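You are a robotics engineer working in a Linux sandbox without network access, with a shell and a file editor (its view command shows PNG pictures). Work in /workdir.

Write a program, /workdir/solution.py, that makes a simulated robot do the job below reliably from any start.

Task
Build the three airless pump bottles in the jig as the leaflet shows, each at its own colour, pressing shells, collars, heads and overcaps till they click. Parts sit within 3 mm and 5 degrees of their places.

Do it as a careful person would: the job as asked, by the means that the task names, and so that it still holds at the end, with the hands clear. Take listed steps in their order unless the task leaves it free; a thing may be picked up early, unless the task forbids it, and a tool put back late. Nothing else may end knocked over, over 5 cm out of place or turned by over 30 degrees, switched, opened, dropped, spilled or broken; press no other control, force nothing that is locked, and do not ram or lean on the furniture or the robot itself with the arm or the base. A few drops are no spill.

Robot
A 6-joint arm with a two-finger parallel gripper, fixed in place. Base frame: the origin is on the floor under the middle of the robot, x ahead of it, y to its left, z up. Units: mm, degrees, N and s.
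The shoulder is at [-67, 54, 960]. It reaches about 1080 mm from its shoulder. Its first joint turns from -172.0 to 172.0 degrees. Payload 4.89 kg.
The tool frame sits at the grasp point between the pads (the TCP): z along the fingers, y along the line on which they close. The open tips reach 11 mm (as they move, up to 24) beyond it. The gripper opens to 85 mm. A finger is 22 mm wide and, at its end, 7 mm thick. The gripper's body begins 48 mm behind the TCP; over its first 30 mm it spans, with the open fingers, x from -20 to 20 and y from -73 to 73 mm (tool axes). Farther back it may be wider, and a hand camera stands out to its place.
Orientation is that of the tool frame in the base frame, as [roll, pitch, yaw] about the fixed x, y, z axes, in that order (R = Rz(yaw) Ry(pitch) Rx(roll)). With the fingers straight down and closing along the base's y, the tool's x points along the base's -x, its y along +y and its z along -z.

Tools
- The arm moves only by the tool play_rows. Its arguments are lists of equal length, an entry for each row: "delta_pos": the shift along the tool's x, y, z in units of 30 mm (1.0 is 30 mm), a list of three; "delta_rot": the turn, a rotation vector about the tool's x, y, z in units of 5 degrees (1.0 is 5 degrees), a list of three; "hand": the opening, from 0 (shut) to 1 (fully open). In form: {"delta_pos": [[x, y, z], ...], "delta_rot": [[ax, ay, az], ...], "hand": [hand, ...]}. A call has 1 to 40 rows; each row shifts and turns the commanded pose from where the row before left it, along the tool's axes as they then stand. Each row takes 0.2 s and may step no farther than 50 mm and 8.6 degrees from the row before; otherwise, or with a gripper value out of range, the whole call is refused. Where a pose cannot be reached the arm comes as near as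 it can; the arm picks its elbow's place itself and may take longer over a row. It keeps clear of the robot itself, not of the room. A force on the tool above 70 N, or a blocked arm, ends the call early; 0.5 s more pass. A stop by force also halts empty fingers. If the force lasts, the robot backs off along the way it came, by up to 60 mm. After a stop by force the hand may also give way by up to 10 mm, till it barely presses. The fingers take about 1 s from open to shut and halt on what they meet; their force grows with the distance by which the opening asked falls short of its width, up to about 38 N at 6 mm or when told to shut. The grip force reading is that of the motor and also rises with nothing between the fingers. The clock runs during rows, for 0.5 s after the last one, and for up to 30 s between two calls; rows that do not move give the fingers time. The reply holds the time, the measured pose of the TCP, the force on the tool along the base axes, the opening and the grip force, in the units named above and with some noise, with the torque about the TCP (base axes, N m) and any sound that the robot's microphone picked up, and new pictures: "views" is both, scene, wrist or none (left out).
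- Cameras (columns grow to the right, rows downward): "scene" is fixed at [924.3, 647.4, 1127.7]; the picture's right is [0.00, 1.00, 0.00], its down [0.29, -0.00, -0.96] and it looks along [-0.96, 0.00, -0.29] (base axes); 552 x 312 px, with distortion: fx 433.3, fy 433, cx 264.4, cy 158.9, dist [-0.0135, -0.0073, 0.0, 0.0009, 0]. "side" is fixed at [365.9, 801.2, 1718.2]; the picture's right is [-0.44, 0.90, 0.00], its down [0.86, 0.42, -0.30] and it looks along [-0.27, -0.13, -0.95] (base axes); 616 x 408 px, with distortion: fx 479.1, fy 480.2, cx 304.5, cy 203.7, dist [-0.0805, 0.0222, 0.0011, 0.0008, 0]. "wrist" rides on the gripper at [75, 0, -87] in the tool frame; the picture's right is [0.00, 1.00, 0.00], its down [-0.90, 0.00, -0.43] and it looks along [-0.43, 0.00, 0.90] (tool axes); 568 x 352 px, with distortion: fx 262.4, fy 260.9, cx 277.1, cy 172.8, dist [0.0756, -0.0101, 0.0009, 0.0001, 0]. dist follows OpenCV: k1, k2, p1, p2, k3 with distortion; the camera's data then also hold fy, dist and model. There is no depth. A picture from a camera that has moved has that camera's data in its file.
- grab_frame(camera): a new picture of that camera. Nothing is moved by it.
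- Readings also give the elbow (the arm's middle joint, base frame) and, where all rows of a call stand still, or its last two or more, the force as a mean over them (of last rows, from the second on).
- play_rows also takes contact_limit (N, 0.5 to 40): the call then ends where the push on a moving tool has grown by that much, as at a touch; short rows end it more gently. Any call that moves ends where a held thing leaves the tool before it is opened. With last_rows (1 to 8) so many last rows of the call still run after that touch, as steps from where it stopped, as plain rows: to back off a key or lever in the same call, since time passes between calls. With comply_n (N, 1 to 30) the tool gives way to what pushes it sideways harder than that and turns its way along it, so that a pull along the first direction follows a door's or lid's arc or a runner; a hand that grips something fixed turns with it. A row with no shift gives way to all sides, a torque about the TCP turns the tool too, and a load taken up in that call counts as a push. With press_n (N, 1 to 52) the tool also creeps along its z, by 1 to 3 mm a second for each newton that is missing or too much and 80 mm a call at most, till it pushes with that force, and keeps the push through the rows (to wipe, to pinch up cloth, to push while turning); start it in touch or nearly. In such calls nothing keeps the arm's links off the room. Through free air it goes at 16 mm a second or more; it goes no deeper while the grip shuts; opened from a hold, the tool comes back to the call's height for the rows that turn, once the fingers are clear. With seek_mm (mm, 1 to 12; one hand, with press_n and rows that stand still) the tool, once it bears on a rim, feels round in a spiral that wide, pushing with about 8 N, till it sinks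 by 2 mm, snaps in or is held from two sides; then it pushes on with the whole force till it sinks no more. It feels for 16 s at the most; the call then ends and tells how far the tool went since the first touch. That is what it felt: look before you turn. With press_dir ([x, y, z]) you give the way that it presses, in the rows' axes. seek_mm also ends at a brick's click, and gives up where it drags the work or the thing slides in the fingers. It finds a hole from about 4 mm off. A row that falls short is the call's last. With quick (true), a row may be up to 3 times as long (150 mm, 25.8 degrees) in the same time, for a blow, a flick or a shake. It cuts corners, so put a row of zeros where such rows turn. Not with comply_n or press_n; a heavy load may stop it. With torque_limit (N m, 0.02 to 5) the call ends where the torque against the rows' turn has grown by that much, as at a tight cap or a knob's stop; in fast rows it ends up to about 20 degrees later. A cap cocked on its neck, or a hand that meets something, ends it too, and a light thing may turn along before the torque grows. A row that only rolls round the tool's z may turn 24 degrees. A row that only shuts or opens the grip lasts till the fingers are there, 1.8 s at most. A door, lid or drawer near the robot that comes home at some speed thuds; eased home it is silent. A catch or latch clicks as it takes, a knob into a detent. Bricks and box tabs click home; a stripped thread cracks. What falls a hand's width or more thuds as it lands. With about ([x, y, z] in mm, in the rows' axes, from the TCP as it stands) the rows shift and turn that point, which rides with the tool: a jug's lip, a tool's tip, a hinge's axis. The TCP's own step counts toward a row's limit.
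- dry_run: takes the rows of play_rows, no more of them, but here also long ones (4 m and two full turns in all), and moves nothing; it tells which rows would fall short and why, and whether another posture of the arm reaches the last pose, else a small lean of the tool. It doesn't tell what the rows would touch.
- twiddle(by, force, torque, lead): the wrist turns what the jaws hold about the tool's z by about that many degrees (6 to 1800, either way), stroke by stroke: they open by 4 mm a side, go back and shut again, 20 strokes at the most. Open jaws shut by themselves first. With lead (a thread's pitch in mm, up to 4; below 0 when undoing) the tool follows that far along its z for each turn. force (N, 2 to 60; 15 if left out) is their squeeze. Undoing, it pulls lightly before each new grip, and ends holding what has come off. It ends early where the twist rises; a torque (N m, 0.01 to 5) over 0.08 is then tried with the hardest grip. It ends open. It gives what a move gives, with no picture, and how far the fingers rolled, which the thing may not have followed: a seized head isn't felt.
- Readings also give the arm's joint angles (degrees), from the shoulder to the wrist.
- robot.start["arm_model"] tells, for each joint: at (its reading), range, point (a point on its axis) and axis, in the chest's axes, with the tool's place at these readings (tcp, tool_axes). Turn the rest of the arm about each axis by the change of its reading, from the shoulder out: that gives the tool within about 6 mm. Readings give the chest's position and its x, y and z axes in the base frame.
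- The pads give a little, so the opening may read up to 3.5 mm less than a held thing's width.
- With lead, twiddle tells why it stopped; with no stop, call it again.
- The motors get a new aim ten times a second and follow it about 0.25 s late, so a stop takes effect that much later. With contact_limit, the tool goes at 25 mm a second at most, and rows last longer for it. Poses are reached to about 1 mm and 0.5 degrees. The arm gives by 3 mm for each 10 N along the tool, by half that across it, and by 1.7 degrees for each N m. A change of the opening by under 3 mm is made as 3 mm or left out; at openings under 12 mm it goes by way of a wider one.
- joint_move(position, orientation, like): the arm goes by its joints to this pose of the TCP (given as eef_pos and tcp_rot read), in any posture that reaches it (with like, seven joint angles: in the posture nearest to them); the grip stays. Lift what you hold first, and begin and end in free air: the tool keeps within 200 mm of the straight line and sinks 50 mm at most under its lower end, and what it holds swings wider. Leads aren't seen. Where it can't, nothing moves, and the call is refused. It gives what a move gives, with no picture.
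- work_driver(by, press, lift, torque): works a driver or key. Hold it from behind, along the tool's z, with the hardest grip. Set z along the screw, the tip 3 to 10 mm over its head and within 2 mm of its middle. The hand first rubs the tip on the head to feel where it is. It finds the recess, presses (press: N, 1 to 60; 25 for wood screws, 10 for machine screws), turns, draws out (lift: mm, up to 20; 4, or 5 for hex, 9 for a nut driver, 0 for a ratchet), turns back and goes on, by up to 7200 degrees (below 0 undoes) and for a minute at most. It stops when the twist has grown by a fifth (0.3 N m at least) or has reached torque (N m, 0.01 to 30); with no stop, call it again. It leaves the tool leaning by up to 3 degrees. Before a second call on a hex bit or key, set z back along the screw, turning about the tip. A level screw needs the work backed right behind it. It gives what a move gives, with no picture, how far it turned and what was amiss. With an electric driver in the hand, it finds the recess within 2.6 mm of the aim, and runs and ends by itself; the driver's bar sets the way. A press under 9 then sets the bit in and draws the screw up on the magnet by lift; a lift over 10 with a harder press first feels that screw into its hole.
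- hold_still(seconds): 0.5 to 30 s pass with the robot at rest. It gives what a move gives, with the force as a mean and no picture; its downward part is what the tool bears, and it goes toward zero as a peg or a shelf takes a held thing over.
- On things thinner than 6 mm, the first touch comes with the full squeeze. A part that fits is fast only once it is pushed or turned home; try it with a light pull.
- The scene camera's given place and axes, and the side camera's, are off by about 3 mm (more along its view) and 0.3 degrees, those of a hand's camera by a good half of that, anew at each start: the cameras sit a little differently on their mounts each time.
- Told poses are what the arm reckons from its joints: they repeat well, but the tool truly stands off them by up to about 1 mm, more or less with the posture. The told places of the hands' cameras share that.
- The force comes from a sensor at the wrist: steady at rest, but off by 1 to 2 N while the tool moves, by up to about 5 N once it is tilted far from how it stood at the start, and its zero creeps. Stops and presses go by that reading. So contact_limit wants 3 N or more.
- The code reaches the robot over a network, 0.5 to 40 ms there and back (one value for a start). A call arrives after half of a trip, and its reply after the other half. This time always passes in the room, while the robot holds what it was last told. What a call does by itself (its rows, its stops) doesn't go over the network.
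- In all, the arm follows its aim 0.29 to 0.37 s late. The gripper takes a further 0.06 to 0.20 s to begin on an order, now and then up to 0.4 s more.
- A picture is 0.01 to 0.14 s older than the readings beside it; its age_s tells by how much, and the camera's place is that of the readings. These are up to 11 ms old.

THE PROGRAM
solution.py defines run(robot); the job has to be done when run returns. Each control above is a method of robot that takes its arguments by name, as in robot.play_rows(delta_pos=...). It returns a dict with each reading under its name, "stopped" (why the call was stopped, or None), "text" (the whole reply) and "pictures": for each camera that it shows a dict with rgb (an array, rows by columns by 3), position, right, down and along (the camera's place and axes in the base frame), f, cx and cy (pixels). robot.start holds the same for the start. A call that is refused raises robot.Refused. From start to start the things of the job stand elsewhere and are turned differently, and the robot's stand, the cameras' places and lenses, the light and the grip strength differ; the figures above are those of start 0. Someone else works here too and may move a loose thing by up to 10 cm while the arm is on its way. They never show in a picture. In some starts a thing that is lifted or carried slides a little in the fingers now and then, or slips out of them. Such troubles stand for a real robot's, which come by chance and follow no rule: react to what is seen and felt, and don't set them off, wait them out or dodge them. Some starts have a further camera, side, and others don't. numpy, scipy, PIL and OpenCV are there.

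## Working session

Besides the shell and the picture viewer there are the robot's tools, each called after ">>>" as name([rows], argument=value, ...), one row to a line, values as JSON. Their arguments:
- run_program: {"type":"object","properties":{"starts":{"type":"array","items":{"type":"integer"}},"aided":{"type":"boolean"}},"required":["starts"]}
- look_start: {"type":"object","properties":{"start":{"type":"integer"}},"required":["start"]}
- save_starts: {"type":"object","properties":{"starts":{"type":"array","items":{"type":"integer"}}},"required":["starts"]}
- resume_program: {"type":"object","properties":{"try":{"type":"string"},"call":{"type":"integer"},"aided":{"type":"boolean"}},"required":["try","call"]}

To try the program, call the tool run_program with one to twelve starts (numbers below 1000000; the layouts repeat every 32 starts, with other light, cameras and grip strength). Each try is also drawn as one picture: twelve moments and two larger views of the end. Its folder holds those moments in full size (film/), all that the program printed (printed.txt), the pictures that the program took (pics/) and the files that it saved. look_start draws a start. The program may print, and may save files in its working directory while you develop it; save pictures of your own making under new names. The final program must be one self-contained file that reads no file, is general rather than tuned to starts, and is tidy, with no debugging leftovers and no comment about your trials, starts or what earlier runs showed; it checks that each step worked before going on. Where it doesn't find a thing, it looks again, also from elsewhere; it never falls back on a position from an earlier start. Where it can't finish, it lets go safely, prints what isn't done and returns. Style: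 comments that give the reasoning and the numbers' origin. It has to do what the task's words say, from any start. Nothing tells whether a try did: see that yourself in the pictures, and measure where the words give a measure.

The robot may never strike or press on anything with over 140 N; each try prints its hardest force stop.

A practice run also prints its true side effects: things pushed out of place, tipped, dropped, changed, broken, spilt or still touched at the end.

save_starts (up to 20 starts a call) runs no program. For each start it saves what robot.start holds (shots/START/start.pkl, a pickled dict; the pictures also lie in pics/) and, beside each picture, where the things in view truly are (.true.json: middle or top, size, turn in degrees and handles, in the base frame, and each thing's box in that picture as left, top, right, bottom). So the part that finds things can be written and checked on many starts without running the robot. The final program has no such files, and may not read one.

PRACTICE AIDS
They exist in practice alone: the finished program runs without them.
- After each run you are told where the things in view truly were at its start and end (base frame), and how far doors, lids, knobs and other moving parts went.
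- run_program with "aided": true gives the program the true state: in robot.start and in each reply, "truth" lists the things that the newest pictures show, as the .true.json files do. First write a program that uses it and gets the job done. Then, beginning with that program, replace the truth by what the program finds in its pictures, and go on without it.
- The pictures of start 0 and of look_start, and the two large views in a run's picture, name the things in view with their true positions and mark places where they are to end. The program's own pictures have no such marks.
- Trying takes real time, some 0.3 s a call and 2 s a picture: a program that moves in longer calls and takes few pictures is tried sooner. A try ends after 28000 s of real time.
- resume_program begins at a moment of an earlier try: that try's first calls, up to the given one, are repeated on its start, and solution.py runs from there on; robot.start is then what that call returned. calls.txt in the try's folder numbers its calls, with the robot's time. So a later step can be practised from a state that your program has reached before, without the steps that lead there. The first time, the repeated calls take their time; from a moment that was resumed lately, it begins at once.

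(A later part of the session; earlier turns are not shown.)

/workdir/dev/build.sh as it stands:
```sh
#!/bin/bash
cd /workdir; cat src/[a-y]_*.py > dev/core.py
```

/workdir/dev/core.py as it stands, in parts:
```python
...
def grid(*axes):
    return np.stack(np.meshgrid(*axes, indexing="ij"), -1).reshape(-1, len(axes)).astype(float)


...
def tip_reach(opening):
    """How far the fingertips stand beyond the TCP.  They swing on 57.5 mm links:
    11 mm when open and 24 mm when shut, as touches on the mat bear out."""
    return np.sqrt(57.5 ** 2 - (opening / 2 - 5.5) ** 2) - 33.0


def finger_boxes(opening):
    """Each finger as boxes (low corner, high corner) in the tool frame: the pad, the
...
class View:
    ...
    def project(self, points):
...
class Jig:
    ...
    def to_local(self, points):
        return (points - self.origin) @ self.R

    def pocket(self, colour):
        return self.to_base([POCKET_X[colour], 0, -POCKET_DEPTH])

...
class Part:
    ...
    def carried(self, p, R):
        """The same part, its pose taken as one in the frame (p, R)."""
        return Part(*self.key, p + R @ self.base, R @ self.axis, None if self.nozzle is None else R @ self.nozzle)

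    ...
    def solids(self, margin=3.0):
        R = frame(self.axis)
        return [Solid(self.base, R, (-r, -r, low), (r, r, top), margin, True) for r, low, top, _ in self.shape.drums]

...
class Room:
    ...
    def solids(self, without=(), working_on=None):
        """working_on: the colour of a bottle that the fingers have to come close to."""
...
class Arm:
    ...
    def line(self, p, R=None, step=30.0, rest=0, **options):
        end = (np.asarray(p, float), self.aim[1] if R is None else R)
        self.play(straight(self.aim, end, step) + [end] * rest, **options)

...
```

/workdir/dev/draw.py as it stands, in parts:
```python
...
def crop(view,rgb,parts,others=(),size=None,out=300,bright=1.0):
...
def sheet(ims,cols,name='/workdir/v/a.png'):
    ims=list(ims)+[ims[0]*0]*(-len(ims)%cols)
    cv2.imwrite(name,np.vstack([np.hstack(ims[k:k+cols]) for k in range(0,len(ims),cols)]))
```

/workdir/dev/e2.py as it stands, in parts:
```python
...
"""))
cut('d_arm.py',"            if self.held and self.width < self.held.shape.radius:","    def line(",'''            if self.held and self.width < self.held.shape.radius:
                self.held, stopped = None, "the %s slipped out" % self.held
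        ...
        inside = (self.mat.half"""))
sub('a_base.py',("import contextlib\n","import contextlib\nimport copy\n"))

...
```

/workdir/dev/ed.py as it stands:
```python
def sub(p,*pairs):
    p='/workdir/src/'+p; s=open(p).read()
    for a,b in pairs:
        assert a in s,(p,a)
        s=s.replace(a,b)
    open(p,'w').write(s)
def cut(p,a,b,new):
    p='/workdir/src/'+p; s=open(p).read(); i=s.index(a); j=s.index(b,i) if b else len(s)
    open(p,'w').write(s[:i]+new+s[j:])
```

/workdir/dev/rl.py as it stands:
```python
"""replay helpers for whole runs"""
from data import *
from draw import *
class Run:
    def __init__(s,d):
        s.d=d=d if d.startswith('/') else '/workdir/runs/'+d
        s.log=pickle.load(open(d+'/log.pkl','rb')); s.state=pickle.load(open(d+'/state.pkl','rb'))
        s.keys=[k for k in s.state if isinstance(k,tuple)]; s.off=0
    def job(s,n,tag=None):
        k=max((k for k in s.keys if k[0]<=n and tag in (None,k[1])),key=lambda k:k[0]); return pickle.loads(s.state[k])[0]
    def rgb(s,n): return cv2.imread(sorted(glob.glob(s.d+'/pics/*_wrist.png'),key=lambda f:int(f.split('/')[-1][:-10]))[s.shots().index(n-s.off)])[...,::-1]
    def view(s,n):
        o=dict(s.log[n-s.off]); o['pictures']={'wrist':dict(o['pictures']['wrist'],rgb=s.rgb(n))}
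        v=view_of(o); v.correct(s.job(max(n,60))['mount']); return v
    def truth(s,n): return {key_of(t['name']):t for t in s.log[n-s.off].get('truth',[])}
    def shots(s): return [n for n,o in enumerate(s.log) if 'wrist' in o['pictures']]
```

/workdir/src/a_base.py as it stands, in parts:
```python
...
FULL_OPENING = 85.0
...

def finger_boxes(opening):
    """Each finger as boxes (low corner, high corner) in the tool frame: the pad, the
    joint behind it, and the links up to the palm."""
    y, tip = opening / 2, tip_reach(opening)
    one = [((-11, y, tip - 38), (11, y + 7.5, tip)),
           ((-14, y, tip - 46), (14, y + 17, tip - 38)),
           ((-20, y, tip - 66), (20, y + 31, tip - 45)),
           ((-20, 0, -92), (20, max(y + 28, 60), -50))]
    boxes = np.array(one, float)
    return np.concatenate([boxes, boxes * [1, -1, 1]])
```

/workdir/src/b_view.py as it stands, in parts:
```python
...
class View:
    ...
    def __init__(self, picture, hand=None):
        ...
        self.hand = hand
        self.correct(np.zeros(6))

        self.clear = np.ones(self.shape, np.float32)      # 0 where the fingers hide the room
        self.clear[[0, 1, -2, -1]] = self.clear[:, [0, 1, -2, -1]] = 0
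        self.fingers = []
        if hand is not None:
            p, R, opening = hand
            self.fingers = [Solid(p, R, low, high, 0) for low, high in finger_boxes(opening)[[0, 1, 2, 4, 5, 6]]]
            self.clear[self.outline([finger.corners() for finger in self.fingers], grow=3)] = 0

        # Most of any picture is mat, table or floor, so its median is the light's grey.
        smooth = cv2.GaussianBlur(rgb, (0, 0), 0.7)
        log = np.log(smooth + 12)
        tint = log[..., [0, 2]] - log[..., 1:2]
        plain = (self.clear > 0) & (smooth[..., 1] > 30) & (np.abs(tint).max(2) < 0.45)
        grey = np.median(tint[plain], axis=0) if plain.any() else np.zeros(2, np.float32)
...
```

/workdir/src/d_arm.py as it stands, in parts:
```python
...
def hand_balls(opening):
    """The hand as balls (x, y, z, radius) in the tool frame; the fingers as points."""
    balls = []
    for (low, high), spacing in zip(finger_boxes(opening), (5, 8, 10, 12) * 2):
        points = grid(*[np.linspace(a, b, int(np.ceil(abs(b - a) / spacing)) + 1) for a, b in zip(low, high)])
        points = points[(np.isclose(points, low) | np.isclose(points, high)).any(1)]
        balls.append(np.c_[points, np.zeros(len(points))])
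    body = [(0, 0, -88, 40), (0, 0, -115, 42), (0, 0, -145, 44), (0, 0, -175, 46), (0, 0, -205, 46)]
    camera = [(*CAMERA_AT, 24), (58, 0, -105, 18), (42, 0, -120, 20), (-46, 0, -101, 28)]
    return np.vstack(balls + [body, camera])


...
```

```bash
cd /workdir/dev; cat tr.sh; for s in 65 66 67; do echo "--- $s"; grep -n -B6 -A2 TROUBLE ../runs/018_start$s/trace.txt | cut -d- -f2- | cut -c1-190 | grep -v "^--$" | head -60; done
```

```text
# tr.sh RUN FROM TO
awk -v a=$2 -v b=$3 '$1>=a && $1<=b' /workdir/runs/$1/trace.txt | grep -v gripped | sed 's/  */ /g' | cut -c1-${4:-175}
--- 65
1:  26   49.2 TROUBLE the jig's edges do not fit
  59  129.2     push 6.7:0 5.6:7 5.6:12 [-3.1  2.7]
  60  130.3 felt 768.2 seen 768.6
  60  130.3 table [ 599.7 -463.9  768.2] -135.0 [ 0.3 -1.6  1.5  0.1 -0.1  0. ] 18 match [0.58, 0.6, 0.6]
  60  130.3 == advance foot ['pink', 'teal', 'purple']
  62  140.4   confirm pink foot m 0.51 moved [-0.1  0.5  0.8] tilt 0 stray 0 err [0.4 1.  0.7] dtilt 0.1 
  62  140.4   grip lean 0 cost 0.0/0.1 open 52 [ 0.   0.  31.1]
  64  146.1   confirm pink foot m 0.49 moved [-0.3  0.1  0.3] tilt 0 stray 0 err [0.1 1.1 1. ] dtilt 0.2 
9:  72  157.1 TROUBLE the fingers missed the pink foot
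  91  192.9 survey 18 [('pink shell', 0.61), ('teal shell', 0.58), ('purple shell', 0.63)]
  91  192.9 == advance foot ['teal', 'purple', 'pink']
-
 612  855.5   confirm pink head m 0.58 moved [0.2 0.  0.2] tilt 0 stray 0 err [0.2 0.2 0.5] dtilt 0.1 dnoz 1.4 noz -42.6
 619  863.7   gripped w 23.8 F [-0.3  0.3  1.4]
 622  868.5   held shift [0.  0.6 0.2] turn 0.0 m 0.65 err [-0.2  1.1  1.3] dtilt 0.2 dnoz 15.2
 622  868.5   bottle shift [ 0.5 -0.2  0. ] off pocket [ 0.4 -0.4  0. ] m 0.61
 632  877.5       ! heard: snap 
 632  877.5     push 9.4:0 5.2:-0 4.8:7 4.6:12 3.7:16* [-0.4  0.1]
158: 637  883.0 TROUBLE the pink head is not where it was
 657  918.0 survey 18 []
 657  918.0 == advance head ['teal', 'purple', 'pink']
-
 749 1034.0     push 7.7:0 4.8:2 4.5:11 4.5:15 4.3:20 [-0.1  1.2]
 753 1038.3   confirm purple head m 0.70 moved [-0.1  0.   0.5] tilt 0 stray 0  noz 1.5
 753 1038.3 == advance head ['pink', 'teal']
 755 1042.8   confirm pink head m 0.62 moved [-0.2  0.1  0.2] tilt 1 stray 0 err [0.6 0.4 0.6] dtilt 0.6 dnoz -159.8 noz -171.9
 755 1042.8   press pink head
 774 1060.8     push 7.5:-0 4.8:3 4.6:10 4.3:14 4.2:20 4.1:23 4.0:29 4.0:33 4.0:36 3.8:42 3.8:46 3.7:52 3.9:56 3.9:62 [-6.2  5.2]
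193: 776 1063.0 TROUBLE the pink head has not clicked
 795 1096.7 survey 18 []
 795 1096.7 == advance head ['teal', 'pink']
--- 66
  97  176.3   confirm teal foot m 0.48 moved [-0.2  0.2  0.3] tilt 1 stray 87 err [-0.7 -0.1  0.2] dtilt 0.5 
  97  176.3   press teal foot
 107  186.3     push 7.1:-0 4.7:3 4.6:10 4.6:14 4.5:20 [ 0.1 -5.6]
 109  188.4 == advance foot ['purple']
 111  196.1   confirm purple foot m 0.90 moved [ 0.7 -1.2  3.5] tilt 25 stray 0 err [-0.3 -1.3  3. ] dtilt 0.2 
 111  196.1   grip lean 0 cost 0.4/0.1 open 52 [ 0.   0.  31.1]
27: 113  203.4 TROUBLE something has moved near the purple foot
 132  238.9 survey 18 [('pink shell', 0.59), ('purple shell', 0.67), ('purple foot', 0.61)]
 132  238.9 == advance foot ['purple']
-
 387  587.8   confirm purple refill m 0.76 moved [-0.2  0.6  0.1] tilt 0 stray 0 err [-0.5 -0.   0. ] dtilt 0.1 
 387  587.8   grip lean 0 cost 0.1/0.2 open 43 [ 0.   0.  78.9]
 389  593.2   confirm purple refill m 0.73 moved [-0.1 -0.1 -0.1] tilt 0 stray 0 err [-0.5 -0.2 -0.1] dtilt 0.1 
 396  601.9   gripped w 26.0 F [-0.1 -0.3  0. ]
 399  608.4   held shift [-0.2  0.  -0.1] turn 0.3 m 0.58 err [-0.1  0.3 -0.2] dtilt 0.4
 399  608.4   bottle shift [-1.3 -1.   0. ] off pocket [ 0.7 -0.4  0. ] m 0.60
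105: 399  608.4 TROUBLE the purple refill has slid too far in the fingers
 410  620.9     push 18.3:0 14.1:0 9.8:0 8.3:8 [ 0.2 -1.9]
 434  661.2 survey 18 []
--- 67
 172  283.6       ! heard: snap 
 172  283.6     push 9.6:1 5.5:0 3.8:6 3.3:14 2.7:18* [ 0.3 -2.1]
 177  289.5   confirm pink shell m 0.71 moved [-0.1  0.1 -0.3] tilt 0 stray 72 err [ 0.8  0.4 -0.3] dtilt 0.4 
 177  289.5   press pink shell
 186  300.2     push 7.9:-0 5.0:2 4.7:10 4.6:14 4.4:18 [-0.1 -0.8]
 188  302.4 == advance shell ['teal', 'purple']
47: 190  307.0 TROUBLE something has moved near the teal shell
 209  343.6 survey 18 [('purple shell', 0.66)]
 209  343.6 == advance shell ['purple', 'teal']
-
 576  816.4     push 9.7:0 6.2:2 5.9:9 5.8:12 5.7:16 4.4:20* 4.4:24 [-0.3 -1.8]
 578  818.6 == advance head ['pink', 'teal', 'purple']
 580  823.9   confirm pink head m 0.69 moved [-0.3  0.2 -0.2] tilt 0 stray 0 err [ 0.3 -0.1 -0. ] dtilt 0.0 dnoz -2.7 noz 90.4
 580  823.9   grip lean 0 cost 0.4/0.1 open 40 [ 0.   0.  26.1]
 582  830.4   confirm pink head m 0.69 moved [ 0.1 -0.2  0.3] tilt 0 stray 0 err [ 0.5 -0.2  0.3] dtilt 0.0 dnoz -2.2 noz 90.9
 584  833.5       ! stopped in row 7: the force on the tool changed by as much as was asked; the commanded pose now lies on the row's line, as far along as the tool got
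148: 584  833.5 TROUBLE stopped in row 7: the force on the tool changed by as much as was asked; the commanded pose now lies on the row's line, as far along as the tool got
 603  869.1 survey 18 []
 603  869.1 == advance head ['teal', 'purple', 'pink']
-
 703  998.6   confirm purple head m 0.65 moved [ 0.1 -0.2  0.5] tilt 0 stray 0  noz -1.3
 703  998.6 == advance head ['pink', 'teal']
 705 1007.1   confirm pink head m 0.66 moved [-0.2 -0.1 -0. ] tilt 0 stray 0 err [ 0.5 -0.4 -0. ] dtilt 0.0 dnoz -0.1 noz 93.0
 705 1007.1   grip lean 0 cost 0.4/0.1 open 40 [ 0.   0.  26.1]
 707 1012.3   confirm pink head m 0.65 moved [-0.1  0.1  0.2] tilt 0 stray 0 err [ 0.4 -0.3  0.1] dtilt 0.1 dnoz -0.5 noz 92.6
 709 1015.5       ! stopped in row 8: the force on the tool changed by as much as was asked; the commanded pose now lies on the row's line, as far along as the tool got
184: 709 1015.5 TROUBLE stopped in row 8: the force on the tool changed by as much as was asked; the commanded pose now lies on the row's line, as far along as the tool got
 728 1050.7 survey 18 []
 728 1050.7 == advance head ['teal', 'pink']
-
 745 1076.2   confirm teal head m 0.70 moved [-0.4  0.   0.5] tilt 0 stray 0 err [ 0.7 -0.2  0.4] dtilt 0.1 dnoz -0.7 noz -0.7
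 745 1076.2 == advance head ['pink']
 747 1083.8   confirm pink head m 0.65 moved [-0.6 -0.3 -0. ] tilt 0 stray 0 err [ 0.1 -0.6 -0. ] dtilt 0.0 dnoz -0.3 noz 92.8
 747 1083.8   grip lean 0 cost 0.4/0.2 open 40 [ 0.   0.  26.1]
 749 1088.8   confirm pink head m 0.66 moved [0.2 0.3 0.4] tilt 0 stray 0 err [ 0.3 -0.3  0.4] dtilt 0.0 dnoz -0.8 noz 92.3
 751 1092.0       ! stopped in row 8: the force on the tool changed by as much as was asked; the commanded pose now lies on the row's line, as far along as the tool got
196: 751 1092.0 TROUBLE stopped in row 8: the force on the tool changed by as much as was asked; the commanded pose now lies on the row's line, as far along as the tool got
 770 1127.4 survey 18 []
 770 1127.4 == advance head ['pink']
```

```bash
cd /workdir/dev; bash tr.sh 018_start67 770 800; cat draw.py; python3 - <<'E'
from rl import *
np.set_printoptions(precision=1,suppress=True,linewidth=200)
r=Run('018_start67')
for n in list(range(582,586))+list(range(707,711))+list(range(749,752))+list(range(772,782)):
    o=r.log[n]; print(n,o['eef_pos'],o['tcp_rot'],o['ft_force'],o['ft_torque'],o['width'])
print(r.truth(582)['head','pink'])
j=r.job(582); h=j['room'].loose['head','pink']
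for k,p in j['room'].loose.items(): print(k,np.linalg.norm(p.middle-h.middle).round(),end='; ')
print(j['room'].jig.to_local(h.middle))
E
```

```text
 770 1127.4 survey 18 []
 770 1127.4 == advance head ['pink']
 772 1134.8 confirm pink head m 0.66 moved [-0.1 0.1 -0.1] tilt 0 stray 0 err [ 0.6 -0.1 0. ] dtilt 0.0 dnoz -2.8 noz 90.3
 772 1134.8 grip lean 0 cost 0.1/0.1 open 40 [ 0. 0. 29.1]
 774 1140.2 confirm pink head m 0.71 moved [ 0. -0.2 0.3] tilt 0 stray 0 err [ 0.6 -0.3 0.3] dtilt 0.0 dnoz -2.5 noz 90.6
 784 1155.6 held shift [0.7 0.4 0. ] turn 0.0 m 0.70 err [ 0.9 -0.5 0.6] dtilt 0.2 dnoz -3.1
 784 1155.6 bottle shift [-0.4 0.4 0. ] off pocket [0.5 0.6 0. ] m 0.69
 794 1165.3 ! heard: snap 
 795 1166.2 push 9.8:-0 5.8:0 4.5:6 4.0:11 3.1:15* 3.0:19 [-0.7 -1.8]
 800 1171.9 confirm pink head m 0.54 moved [ 0.2 -0.2 0.3] tilt 0 stray 0 err [ 0.3 -0.3 0.7] dtilt 0.3 dnoz -1.6 noz 1.5
 800 1171.9 press pink head
from core import *
def crop(view,rgb,parts,others=(),size=None,out=300,bright=1.0):
    c=view.project(parts[0].middle); d=np.linalg.norm(parts[0].middle-view.position)
    size=size or max(parts[0].shape.length+22,58)*view.f[0]/d*1.1; s=out/size
    M=np.array([[s,0,out/2-c[0]*s],[0,s,out/2-c[1]*s]])
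    im=cv2.warpAffine(np.ascontiguousarray(rgb[...,::-1]),M,(out,out),flags=cv2.INTER_CUBIC)
    im=(255*(im/255.)**(0.65)).astype(np.uint8)
    for p in parts:
        P,Tn=p.edges(view,list(others))
        if len(P)<3: continue
        uv,n,off,w=view.find_edges(P,Tn,1.5)
        for u,ok in zip(view.project(P)@M[:,:2].T+M[:,2],w*np.exp(-(off/.8)**2)): cv2.circle(im,(int(u[0]*16),int(u[1]*16)),14,(0,255,255) if ok>.4 else (0,0,255),-1,cv2.LINE_AA,4)
    cv2.putText(im,'%s %.2f'%(parts[0],parts[0].match),(3,12),0,.42,(255,255,255),1)
    return im
def sheet(ims,cols,name='/workdir/v/a.png'):
    ims=list(ims)+[ims[0]*0]*(-len(ims)%cols)
    cv2.imwrite(name,np.vstack([np.hstack(ims[k:k+cols]) for k in range(0,len(ims),cols)]))
582 [151.9, 755.0, 838.9] [-180.0, -0.2, -146.8] [0.7, -0.3, 0.1] [0.05, 0.1, -0.01] 39.9
583 [151.8, 754.8, 808.9] [-179.9, -0.2, -146.8] [0.8, -0.1, -0.3] [0.02, 0.11, -0.01] 39.9
584 [151.8, 755.0, 784.2] [179.9, -0.3, -146.7] [0.2, 0.1, 1.4] [0.05, 0.13, 0.01] 39.9
585 [152.0, 754.8, 824.2] [-180.0, -0.2, -146.8] [0.8, -0.2, -0.5] [0.04, 0.12, -0.01] 39.9
707 [152.7, 754.9, 839.9] [-179.6, 0.1, -156.3] [0.5, 0.1, 0.4] [-0.01, 0.07, 0.01] 40.3
708 [152.6, 755.0, 809.7] [-179.6, 0.1, -156.3] [0.5, 0.1, 0.3] [0.0, 0.08, 0.02] 40.3
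709 [152.6, 755.8, 784.6] [-179.8, 0.0, -156.3] [1.0, -0.5, 1.3] [0.02, 0.12, 0.01] 40.3
710 [152.2, 755.2, 824.1] [-179.6, 0.1, -156.3] [0.4, -0.1, -0.2] [0.02, 0.07, -0.01] 40.3
749 [152.2, 754.4, 839.1] [-179.6, 0.0, -144.3] [0.6, -0.2, -0.2] [0.05, 0.08, 0.01] 39.9
750 [152.1, 754.6, 809.8] [-179.6, -0.1, -144.3] [0.5, 0.2, 0.0] [-0.01, 0.08, 0.01] 39.9
751 [152.1, 754.8, 784.6] [-179.9, 0.0, -144.2] [0.5, -0.3, 0.4] [0.06, 0.08, 0.0] 39.9
772 [143.5, 764.7, 851.1] [179.9, 2.2, -45.1] [0.3, -0.2, 0.1] [0.04, 0.04, 0.01] 85.1
773 [153.1, 754.9, 842.5] [-180.0, 0.0, 9.2] [0.5, -0.3, -0.2] [0.05, 0.08, 0.01] 39.5
774 [153.1, 754.9, 842.5] [-180.0, 0.0, 9.2] [0.4, -0.2, -0.1] [0.04, 0.06, 0.02] 39.5
775 [153.1, 755.3, 812.2] [-180.0, 0.0, 9.2] [0.8, -0.2, 0.0] [0.02, 0.12, 0.01] 39.5
776 [153.4, 755.7, 777.9] [-180.0, 0.0, 9.2] [0.8, -0.2, 0.1] [0.04, 0.12, 0.02] 39.5
777 [153.1, 754.0, 776.8] [-180.0, 0.0, 9.1] [0.7, 0.0, -0.1] [0.01, 0.11, 0.02] 39.5
778 [152.4, 754.8, 777.9] [-180.0, 0.0, 9.2] [0.5, 0.0, 0.1] [0.01, 0.08, 0.01] 39.5
779 [152.4, 754.9, 776.9] [-180.0, 0.0, 9.2] [0.5, -0.1, -0.1] [0.03, 0.06, 0.02] 39.5
780 [152.4, 754.9, 776.9] [-180.0, 0.0, 9.2] [0.3, -0.1, 0.0] [0.01, 0.04, 0.01] 39.5
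781 [153.2, 754.1, 776.9] [-180.0, 0.0, 9.2] [0.7, -0.1, -0.3] [0.02, 0.11, 0.01] 23.6
{'name': 'pink pump head', 'centre': [152.0, 755.0, 756.0], 'size': [24.0, 24.0, 16.0], 'yaw': 138.0, 'tilt': 0, 'foot_top_z': [748.0, 764.0]}
('head', 'pink') 0.0; ('overcap', 'pink') 228.0; ('overcap', 'teal') 184.0; ('head', 'teal') 109.0; ('overcap', 'purple') 381.0; ('head', 'purple') 222.0; [ 36.2 -75.6 -11.9]
```

```bash
cd /workdir/dev; python3 - <<'E'
from rl import *
r=Run('018_start67')
ims=[]
for n in (580,582):
    im=r.rgb(n)[...,::-1]; im=(255*(im/255.)**0.6).astype(np.uint8); ims.append(cv2.resize(im,None,fx=1.2,fy=1.2))
sheet(ims,2)
E
```

```text
(no output)
```

View /workdir/v/a.png

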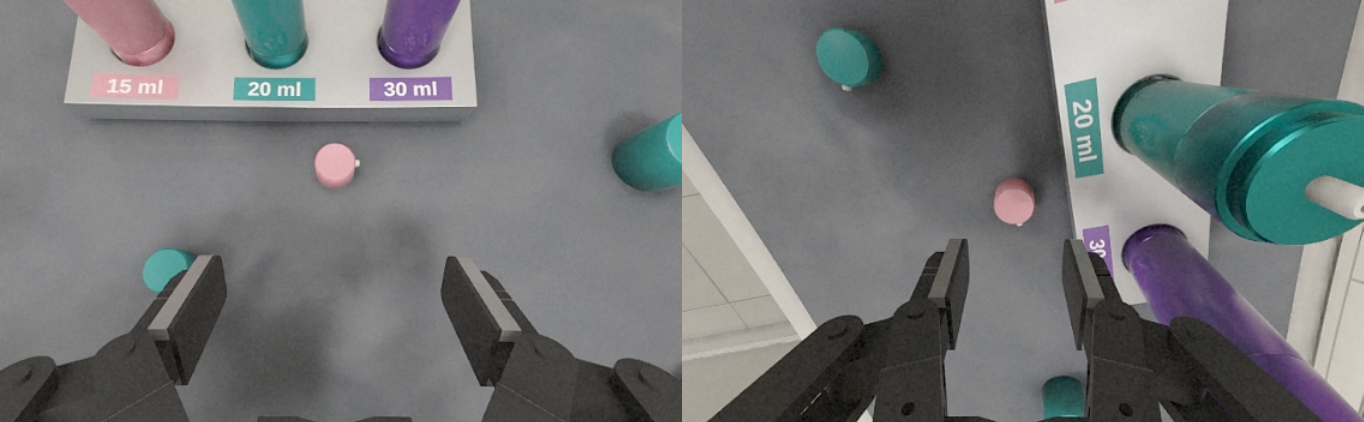

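```bash
cd /workdir/dev; cat > t_fing.py <<'E'
from rl import *
r=Run('018_start67')
ims=[]
for n,(x0,y0) in ((580,(80,195)),(582,(160,185))):
    v=r.view(n); p,R,w=v.hand
    im=r.rgb(n)[...,::-1]; im=(255*(im/255.)**0.5).astype(np.uint8); s=5
    im=cv2.resize(im[y0:y0+140,x0:x0+130],None,fx=s,fy=s,interpolation=cv2.INTER_CUBIC)
    B=finger_boxes(w); B=list(B[len(B)//2:][:-1])
    tip=tip_reach(w); y=w/2
    extra=[np.array([(-7,-y-7.5,tip-6),(7,-y-14,tip-38)])]
    for bs,col in ((B,(0,255,255)),(extra,(0,0,255))):
      for lo,hi in bs:
        c=grid(*zip(lo,hi)); uv=(v.project(c@R.T+p)-[x0,y0]+.5)*s
        for i in range(8):
            for k in (1,2,4):
                if i^k>i: cv2.line(im,tuple(map(int,uv[i])),tuple(map(int,uv[i^k])),col,1)
    ims.append(im)
sheet(ims,2)
E
python3 t_fing.py
```

```text
(no output)
```

View /workdir/v/a.png

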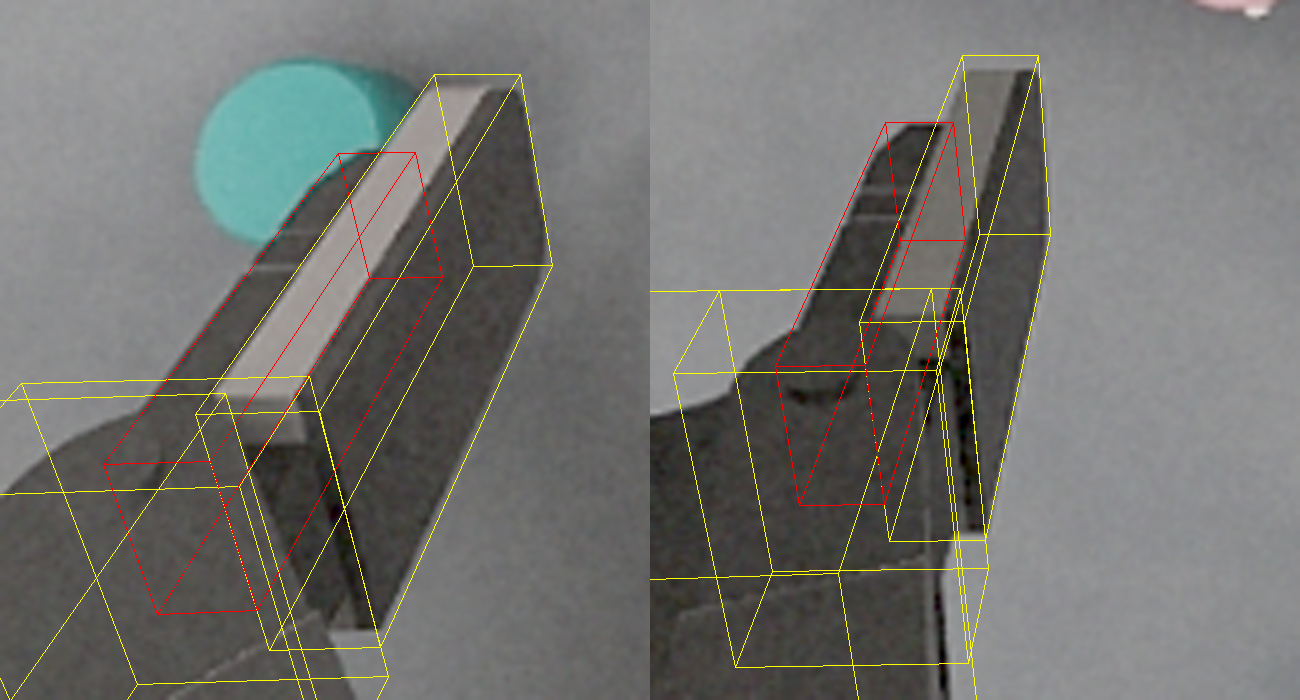

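```bash
cd /workdir/dev; python3 - <<'E'
from ed import *
cut('a_base.py','def finger_boxes(opening):',None,'''def finger_boxes(opening):
    """Each finger as boxes (low corner, high corner) in the tool frame, as the wrist camera
    shows it: the pad, the bracket on its back, the joint above them, and the links."""
    y, tip = opening / 2, tip_reach(opening)
    boxes = np.array([((-11, y, tip - 38), (11, y + 7.5, tip)),
                      ((-7, y + 7.5, tip - 38), (7, y + 14, tip - 6)),
                      ((-14, y, tip - 46), (14, y + 17, tip - 38)),
                      ((-20, y, tip - 66), (20, y + 31, tip - 45))])
    return np.concatenate([boxes, boxes * [1, -1, 1]])

''')
sub('b_view.py',("finger_boxes(opening)[[0, 1, 2, 4, 5, 6]]]","finger_boxes(opening)]"))
sub('d_arm.py',('''    balls = []
    for (low, high), spacing in zip(finger_boxes(opening), (5, 8, 10, 12) * 2):''','''    # The knuckles span 146 mm when open and 126 mm when shut.
    palm, knuckles, balls = max(opening / 2 + 28, 56), 63 + 10 * opening / FULL_OPENING, []
    boxes = [*finger_boxes(opening), ((-20, -palm, -92), (20, palm, -50)), ((-12, -knuckles, -90), (12, knuckles, -64))]
    for (low, high), spacing in zip(boxes, (5, 8, 8, 10) * 2 + (12, 13)):'''))
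E
bash build.sh; tail -c 300 ../src/a_base.py | cat -A | tail -4; head -3 ../src/b_view.py | cat -A; for s in 70 71 72 73; do echo "--- $s"; grep -B4 -A1 TROUBLE ../runs/018_start$s/trace.txt | sed 's/  */ /g' | cut -c1-170 | grep -v "^--$" | grep -v "no way\|== adv\|gripped" | uniq -f2 | head -48; done
```

```text
                      ((-14, y, tip - 46), (14, y + 17, tip - 38)),$
                      ((-20, y, tip - 66), (20, y + 31, tip - 45))])$
    return np.concatenate([boxes, boxes * [1, -1, 1]])$
$
$
# --------------------------------------------------------------------------$
# Pictures$
--- 70
 34 92.2 confirm pink foot m 0.54 moved [-0. 0.1 0.1] tilt 0 stray 61 err [0. 0.2 0.5] dtilt 0.1 
 34 92.2 grip lean 0 cost 0.0/0.0 open 52 [ 0. 0. 31.1]
 36 97.8 confirm pink foot m 0.54 moved [ 0.1 -0.2 0.3] tilt 0 stray 114 err [ 0.1 -0. 0.8] dtilt 0.2 
 40 105.3 TROUBLE the fingers missed the pink foot
 59 141.1 survey 18 [('pink shell', 0.66), ('teal shell', 0.65), ('purple shell', 0.59)]
 393 600.6 confirm purple refill m 0.67 moved [0.1 0.8 0.3] tilt 1 stray 0 err [0. 1.2 1.6] dtilt 0.7 
 393 600.6 press purple refill
 407 612.8 push 34.3:-1 30.7:-1 30.3:5 28.7:8 26.5:8 22.2:8 17.6:8 12.9:9 7.7:8 4.7:11 4.3:16 [0.3 0.3]
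 428 674.6 survey 18 []
 564 1141.8 grip lean 0 cost 0.1/0.1 open 52 [ 0. 0. 27.1]
 566 1146.8 confirm teal collar m 0.63 moved [ 0.2 0.4 -0.3] tilt 0 stray 0 err [ 0.3 0.4 -0.2] dtilt 0.1 
 575 1159.0 ! stopped in row 8: the held thing left the tool; the commanded pose is now the measured one
 575 1159.0 TROUBLE the teal collar slipped out
 594 1193.9 survey 18 [('teal collar', 0.61)]
 679 1334.5 held shift [-0.3 -0.4 0.7] turn 5.4 m 0.75 err [ 0.4 0.6 -0.3] dtilt 1.4
 679 1334.5 bottle shift [1. 0.4 0. ] off pocket [ 0.6 -0.1 0. ] m 0.62
 690 1344.1 push 11.8:-0 8.6:-1 4.3:2 4.0:10 3.7:13 3.4:19 [-0.1 -0.4]
 695 1349.3 TROUBLE the teal collar is not where it was
 715 1384.6 survey 18 []
--- 71
 36 95.1 grip lean 0 cost 0.0/0.0 open 52 [ 0. 0. 31.1]
 38 101.4 confirm pink foot m 0.73 moved [-0.1 -0.1 0.2] tilt 0 stray 0 err [-0.1 -0.5 0.1] dtilt 0.1 
 46 112.2 ! stopped in row 6: the held thing left the tool; the commanded pose is now the measured one
 46 112.2 TROUBLE the pink foot slipped out
 67 150.0 survey 18 [('pink shell', 0.71), ('teal shell', 0.59), ('purple shell', 0.62)]
 165 309.9 push 8.6:0 5.0:1 4.9:9 4.8:15 [ 0.1 -4.3]
 169 317.1 confirm pink shell m 0.74 moved [ 0.1 -0. 0.1] tilt 90 stray 0 err [ 0.1 -0.1 -0.1] dtilt -0.3 
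 169 317.1 grip lean 65 cost 0.5/2.8 open 52 [-19.9 0. 24.4]
 171 322.9 TROUBLE something has moved near the pink shell
 192 359.5 survey 18 [('pink shell', 0.72), ('teal shell', 0.65), ('purple shell', 0.71)]
 509 766.8 grip lean 0 cost 0.0/0.1 open 52 [ 0. 0. 27.1]
 511 770.6 confirm teal collar m 0.72 moved [-0.1 0. 0.2] tilt 0 stray 0 err [-0.1 0.2 -0.3] dtilt 0.1 
 520 782.7 ! stopped in row 6: the held thing left the tool; the commanded pose is now the measured one
 520 782.7 TROUBLE the teal collar slipped out
 541 819.2 survey 18 []
 650 953.5 push 11.2:1 10.9:7 10.4:11 10.2:17 [-0.6 0.3]
 654 958.1 held shift [0. 0.2 0. ] turn 0.0 m 0.61 err [-0.6 0.1 -0.2] dtilt -0.6
 654 958.1 bottle shift [ 0.1 -0.5 0. ] off pocket [-0. 0.6 0. ] m 0.60
 663 966.8 push 11.2:0 10.9:7 10.8:12 10.9:16 [-0.6 -3.1]
 665 969.3 TROUBLE the teal collar does not go in
 676 981.8 push 18.0:0 13.8:0 9.8:0 8.4:7 [ 0.4 -1.2]
 889 1267.7 grip lean 0 cost 0.0/0.1 open 52 [ 0. 0. 31.1]
 891 1271.8 confirm pink overcap m 0.80 moved [ 0. -0.1 0.3] tilt 0 stray 0 err [-0. -0.3 0.4] dtilt 0.3 
 900 1284.2 ! heard: thud stopped in row 7: the held thing left the tool; the commanded pose is now the measured one
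 900 1284.2 TROUBLE the pink overcap slipped out
 923 1323.5 survey 18 [('pink overcap', 0.67)]
--- 72
 268 420.2 held shift [ 2.4 -0.1 12.4] turn 10.9 m 0.54 err [ 7.9 8.6 -5. ] dtilt 11.1
 268 420.2 bottle shift [-0.3 -0.3 0. ] off pocket [ 0.4 -0.2 0. ] m 0.46
 278 429.0 push 9.6:-1 6.3:-0 4.5:5 4.3:9 3.9:16 [-1.9 1.4]
 283 434.6 TROUBLE the purple shell is not where it was
 302 468.2 survey 18 [('purple shell', 0.77)]
 304 485.2 confirm purple shell m 0.73 moved [-0.1 -0.4 0.3] tilt 90 stray 0 err [1. 1.7 1.6] dtilt -0.0 
 304 485.2 grip lean 65 cost 1.4/3.2 open 52 [-23.6 0. 26.1]
 306 492.9 confirm purple shell m 0.71 moved [ 0. 0.1 -0.2] tilt 90 stray 0 err [1. 1.9 1.3] dtilt 0.1 
 308 496.5 ! stopped in row 8: the force on the tool changed by as much as was asked; the commanded pose now lies on the row's line, as far along as the tool got
 308 496.5 TROUBLE stopped in row 8: the force on the tool changed by as much as was asked; the commanded pose now lies on the row's line, as far along as the tool got
 328 533.4 survey 18 [('purple shell', 0.77)]
 627 894.2 held shift [-0.4 1.2 0. ] turn 0.3 m 0.62 err [0.7 1.9 0.7] dtilt 0.3
 627 894.2 bottle shift [ 0.7 -0.6 0. ] off pocket [ 1. -0.8 0. ] m 0.61
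 638 904.0 push 11.8:0 11.2:6 10.9:9 8.4:10 7.0:14 6.7:19 [ 0.5 -0.1]
 643 909.4 confirm purple collar m 0.40 moved [1.5 0.3 0.6] tilt 1 stray 0 err [-1.2 2.3 1.7] dtilt -12.2 
 643 909.4 TROUBLE the purple collar did not stay in its place
 662 944.5 survey 18 [('purple collar', 0.42)]
--- 73
 174 284.5 confirm pink shell m 0.51 moved [-0.1 -0.5 -1.7] tilt 3 stray 0 err [-0.9 0.3 -1.5] dtilt 2.6 
 174 284.5 press pink shell
 185 296.1 push 6.8:0 5.1:5 5.0:11 4.8:15 4.7:21 [-2. -1.3]
 189 303.1 TROUBLE the teal shell is not where it was
 218 370.6 survey 17 [('teal shell', 0.55), ('purple shell', 0.55)]
 378 595.9 confirm purple refill m 0.52 moved [-0.1 0.1 0.2] tilt 0 stray 0 err [ 0.5 -0.1 -0.1] dtilt 0.2 
 378 595.9 press purple refill
 393 609.6 push 35.2:-0 32.1:2 32.0:8 31.9:14 31.4:17 27.5:15 23.9:16 19.3:17 14.7:16 9.5:16 5.1:17 4.4:25 4.3:30 [-0.3 -1.6]
 395 611.9 TROUBLE it is not to be seen
 414 648.2 survey 18 []
 537 808.6 held shift [-0.2 0.2 -0.1] turn 0.4 m 0.54 err [-0.6 -0.7 -1.5] dtilt 0.6
 537 808.6 bottle shift [1.2 0.5 0. ] off pocket [0.1 0.3 0. ] m 0.45
 547 818.1 push 12.2:-0 10.3:4 10.0:10 9.3:13 7.7:14 6.1:20 6.0:25 [-1.1 0.6]
 552 823.7 TROUBLE the teal collar is not where it was
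 584 887.6 survey 17 []
 611 931.5 press purple collar
 622 942.0 ! heard: snap 
 623 942.9 push 8.8:0 6.5:4 6.2:10 6.0:14 5.8:19 4.8:21* 4.7:26 [-1.5 -0.4]
 625 945.0 TROUBLE it is not to be seen
 644 980.5 survey 18 [('teal collar', 0.37)]
 661 1009.2 confirm pink head m 0.50 moved [-0.2 -0.3 0.1] tilt 0 stray 0 err [-0.2 -0.4 -0.5] dtilt 0.0 dnoz -1.7 noz 40.3
 661 1009.2 grip lean 0 cost 0.4/0.0 open 40 [ 0. 0. 26.1]
 663 1014.5 confirm pink head m 0.52 moved [-0. 0. 0.1] tilt 0 stray 0 err [-0.3 -0.4 -0.4] dtilt 0.0 dnoz -1.7 noz 40.3
 669 1023.2 TROUBLE the fingers missed the pink head
 688 1058.9 survey 18 []
 734 1118.6 confirm purple head m 0.73 moved [-0. -1.6 7.2] tilt 19 stray 0 noz -56.0
 734 1118.6 grip lean 8 cost 0.2/0.1 open 40 [-1.4 0. 26. ]
 736 1122.8 confirm purple head m 0.51 moved [-0.5 1.5 -7.2] tilt 0 stray 0 noz -49.5
 736 1122.8 TROUBLE the purple head lies otherwise than planned
 755 1159.0 survey 18 []
```

```bash
cd /workdir/dev; echo A; bash tr.sh 018_start65 606 612; bash tr.sh 018_start65 795 880 150| grep -A14 "advance head \['pink'\]"; echo D; bash tr.sh 018_start71 585 666 150; echo E; bash tr.sh 018_start72 250 283
```

```text
A
 606 844.5 push 9.3:0 6.3:3 6.0:9 6.0:15 5.9:19 5.7:23 4.6:26* 4.6:32 [-1.3 4.1]
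 608 846.5 == advance head ['pink', 'teal', 'purple']
 610 851.3 confirm pink head m 0.55 moved [-0.3 -0.1 0.3] tilt 0 stray 0 err [0.1 0.2 0.3] dtilt 0.0 dnoz 0.6 noz -43.4
 610 851.3 grip lean 0 cost 0.0/0.1 open 40 [ 0. 0. 29.1]
 612 855.5 confirm pink head m 0.58 moved [0.2 0. 0.2] tilt 0 stray 0 err [0.2 0.2 0.5] dtilt 0.1 dnoz 1.4 noz -42.6
 809 1117.5 == advance head ['pink']
 811 1121.6 confirm pink head m 0.52 moved [-0.1 -0. 0.3] tilt 0 stray 0 err [1. 1.2 0.9] dtilt 0.3 dnoz 67.4 noz 55.3
 811 1121.6 press pink head
 819 1130.0 push 9.0:-0 5.0:0 4.6:8 4.5:13 4.3:17 [0.1 0.9]
 823 1136.2 confirm pink head m 0.47 moved [-0.3 -0.1 0.4] tilt 0 stray 0 err [0.6 1.2 0.6] dtilt 0.1 dnoz -2.0 noz -14.1
 823 1136.2 grip lean 0 cost 0.0/0.0 open 40 [ 0. 0. 22.1]
 825 1139.2 confirm pink head m 0.47 moved [-0.2 0.1 0.8] tilt 0 stray 0 err [0.4 1.3 1.4] dtilt 0.4 dnoz -2.2 noz -14.3
 836 1152.4 == advance head ['pink']
 838 1154.7 confirm pink head m 0.46 moved [ 0.1 -0.1 0.4] tilt 1 stray 0 err [0.5 1.3 1.7] dtilt 0.7 dnoz -1.6 noz -0.6
 838 1154.7 press pink head
 849 1164.5 push 9.4:-0 5.1:-1 4.8:7 4.4:11 4.3:17 [-0.3 1.3]
 853 1168.8 confirm pink head m 0.45 moved [-0.4 0.3 0.5] tilt 0 stray 0 err [0.2 1.5 0.7] dtilt 0.2 dnoz -1.2 noz -0.2
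 853 1168.8 == advance overcap ['pink', 'teal', 'purple']
 855 1173.3 confirm pink overcap m 0.69 moved [-0.1 -0.1 0.1] tilt 0 stray 0 err [0.5 0.7 0.9] dtilt 0.2 
 855 1173.3 grip lean 0 cost 0.0/0.0 open 52 [ 0. 0. 31.1]
 857 1177.5 confirm pink overcap m 0.69 moved [-0.1 0.1 0.1] tilt 0 stray 0 err [0.4 0.8 1. ] dtilt 0.3 
 868 1191.5 held shift [ 0.3 -0. 0.1] turn 0.1 m 0.47 err [ 0.6 1.5 -0.1] dtilt 0.2
 868 1191.5 bottle shift [ 0.5 -0.3 0. ] off pocket [ 0.5 -0.5 0. ] m 0.53
 878 1200.5 push 9.3:1 6.0:0 4.4:7 4.2:12 3.8:17 [-0.6 0.2]
D
 591 893.8 held shift [0.3 0.2 0.1] turn 0.3 m 0.59 err [ 0. 0.2 -0.4] dtilt 0.4
 591 893.8 bottle shift [-0.6 -0.1 0. ] off pocket [-0.5 0.9 0. ] m 0.54
 601 903.3 push 11.2:0 10.7:8 10.7:11 10.4:15 10.1:19 [ 0.4 -2.2]
 605 908.0 held shift [-0.7 -0.1 -0.1] turn 0.9 m 0.57 err [-0.4 -0.8 -0.2] dtilt -1.2
 605 908.0 bottle shift [0. 0.1 0. ] off pocket [-0.5 1. 0. ] m 0.56
 614 916.6 push 11.3:0 10.9:6 10.6:12 10.3:16 [-0.8 -2.9]
 618 921.0 held shift [ 0.2 -0. -0.1] turn 0.4 m 0.59 err [-0.7 0.1 -0.1] dtilt -0.8
 618 921.0 bottle shift [0.1 0.1 0. ] off pocket [-0.4 1. 0. ] m 0.56
 624 927.1 push 12.1:0 11.4:6 11.2:12 11.1:16 [-0.2 -2.6]
 628 931.6 held shift [-0.2 0.3 -0.1] turn 0.2 m 0.59 err [-0.3 -0.9 0. ] dtilt -0.8
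 628 931.6 bottle shift [-0.1 -0.1 0. ] off pocket [-0.5 0.9 0. ] m 0.54
 637 940.2 push 11.1:1 11.0:8 11.0:12 10.8:18 [-0.1 -2.9]
 641 944.9 held shift [ 0.3 -0.4 -0. ] turn 0.1 m 0.61 err [-0.4 -0.5 -0.5] dtilt -0.6
 641 944.9 bottle shift [0.4 0.2 0. ] off pocket [-0.2 1.1 0. ] m 0.55
 650 953.5 push 11.2:1 10.9:7 10.4:11 10.2:17 [-0.6 0.3]
 654 958.1 held shift [0. 0.2 0. ] turn 0.0 m 0.61 err [-0.6 0.1 -0.2] dtilt -0.6
 654 958.1 bottle shift [ 0.1 -0.5 0. ] off pocket [-0. 0.6 0. ] m 0.60
 663 966.8 push 11.2:0 10.9:7 10.8:12 10.9:16 [-0.6 -3.1]
 665 969.3 TROUBLE the teal collar does not go in
E
 250 383.0 push 17.3:0 14.3:1 9.1:0 8.6:7 [-2. -0.2]
 254 387.6 == advance shell ['purple']
 256 395.1 confirm purple shell m 0.66 moved [ 0.2 -1.2 -0. ] tilt 89 stray 0 err [0.1 1.5 0.5] dtilt -0.5 
 256 395.1 grip lean 55 cost 1.2/2.0 open 52 [-59.8 0. 57. ]
 258 402.8 confirm purple shell m 0.67 moved [0.2 0.2 0.5] tilt 90 stray 0 err [0.3 1.6 0.9] dtilt 0.0 
 268 420.2 held shift [ 2.4 -0.1 12.4] turn 10.9 m 0.54 err [ 7.9 8.6 -5. ] dtilt 11.1
 268 420.2 bottle shift [-0.3 -0.3 0. ] off pocket [ 0.4 -0.2 0. ] m 0.46
 278 429.0 push 9.6:-1 6.3:-0 4.5:5 4.3:9 3.9:16 [-1.9 1.4]
 283 434.6 TROUBLE the purple shell is not where it was
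```

```bash
cd /workdir/dev; bash tr.sh 018_start71 700 760 150 | grep -A8 "advance collar"; cat > t_d.py <<'E'
from rl import *
np.set_printoptions(precision=1,suppress=True,linewidth=200)
r=Run('018_start71'); ims=[]
for n in (591,628):
    v=r.view(n); j=r.job(n,'held'); room=j['room']; held=j['held'].carried(*v.hand[:2])
    b=room.bottles['teal']; T=r.truth(n)
    print(room.jig.pocket('teal'),b.base,[(k,T[k]['centre'],T[k]['tilt']) for k in T if k[1]=='teal'])
    ims.append(crop(v,r.rgb(n),[b],held.solids(),size=150,out=450))
    im=r.rgb(n)[...,::-1]; im=(255*(im/255.)**0.6).astype(np.uint8); ims.append(cv2.resize(im[110:300,182:372],(450,450),interpolation=cv2.INTER_CUBIC))
sheet(ims[:3],3)
for n in (597,598,601,610,614,621,624,634,637,647,650,660,663): print(n,r.log[n]['eef_pos'],r.log[n]['tcp_rot'],r.log[n]['ft_force'],r.log[n]['ft_torque'])
E
python3 t_d.py
```

```text
[ 37.  747.1 759.4] [ 37.1 748.  759.4] [(('foot', 'teal'), [37.0, 748.0, 771.0], 0), (('refill', 'teal'), [37.0, 749.0, 816.0], 0), (('shell', 'teal'), [37.0, 748.0, 808.0], 0), (('collar', 'teal'), [37.0, 748.0, 899.0], 0), (('head', 'teal'), [87.0, 644.0, 756.0], 0), (('overcap', 'teal'), [248.0, 806.0, 763.0], 0)]
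[ 37.  747.1 759.4] [ 36.6 748.1 759.4] [(('foot', 'teal'), [37.0, 748.0, 771.0], 0), (('refill', 'teal'), [38.0, 749.0, 816.0], 0), (('shell', 'teal'), [37.0, 748.0, 808.0], 0), (('collar', 'teal'), [36.0, 749.0, 899.0], 1), (('head', 'teal'), [87.0, 644.0, 756.0], 0), (('overcap', 'teal'), [248.0, 806.0, 763.0], 0)]
597 [35.8, 748.1, 867.1] [-179.8, 0.2, 0.1] [0.4, 0.3, 0.8] [-0.01, 0.05, -0.01]
598 [36.3, 748.1, 866.6] [-179.5, -0.2, 0.1] [0.8, 0.2, 7.9] [0.0, -0.05, 0.0]
601 [36.6, 748.4, 866.0] [-179.5, -0.5, 0.1] [0.6, -2.2, 19.5] [-0.2, -0.18, -0.01]
610 [38.1, 748.5, 869.9] [-179.8, 1.0, 0.1] [0.1, 0.3, 0.2] [-0.03, 0.03, -0.02]
614 [36.6, 748.6, 866.1] [180.0, 1.2, 0.1] [-0.7, -2.6, 15.8] [-0.31, 0.13, -0.01]
621 [38.4, 748.2, 867.8] [-179.8, 1.0, 0.1] [0.4, 0.3, 0.6] [-0.03, 0.06, -0.01]
624 [38.2, 748.6, 866.8] [-179.9, 1.4, 0.1] [0.0, -2.4, 15.8] [-0.32, 0.24, -0.02]
634 [35.5, 748.7, 866.8] [-179.8, 1.2, 0.1] [0.3, 0.2, 0.7] [0.01, 0.06, 0.0]
637 [36.4, 749.0, 866.5] [-179.8, 1.3, 0.0] [0.2, -2.9, 17.8] [-0.37, -0.03, -0.03]
647 [37.4, 747.2, 866.8] [-179.5, 1.6, 0.1] [0.0, 0.4, 1.3] [-0.01, 0.02, 0.0]
650 [37.1, 748.1, 865.8] [-178.6, 1.7, 0.1] [-0.4, 0.6, 17.0] [0.29, 0.19, 0.0]
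660 [36.9, 748.7, 866.9] [-179.6, 1.6, 0.1] [0.2, 0.0, 0.4] [0.01, 0.05, -0.01]
663 [37.2, 748.7, 866.6] [-179.8, 1.6, 0.1] [-0.4, -2.4, 16.1] [-0.35, 0.05, -0.02]
```

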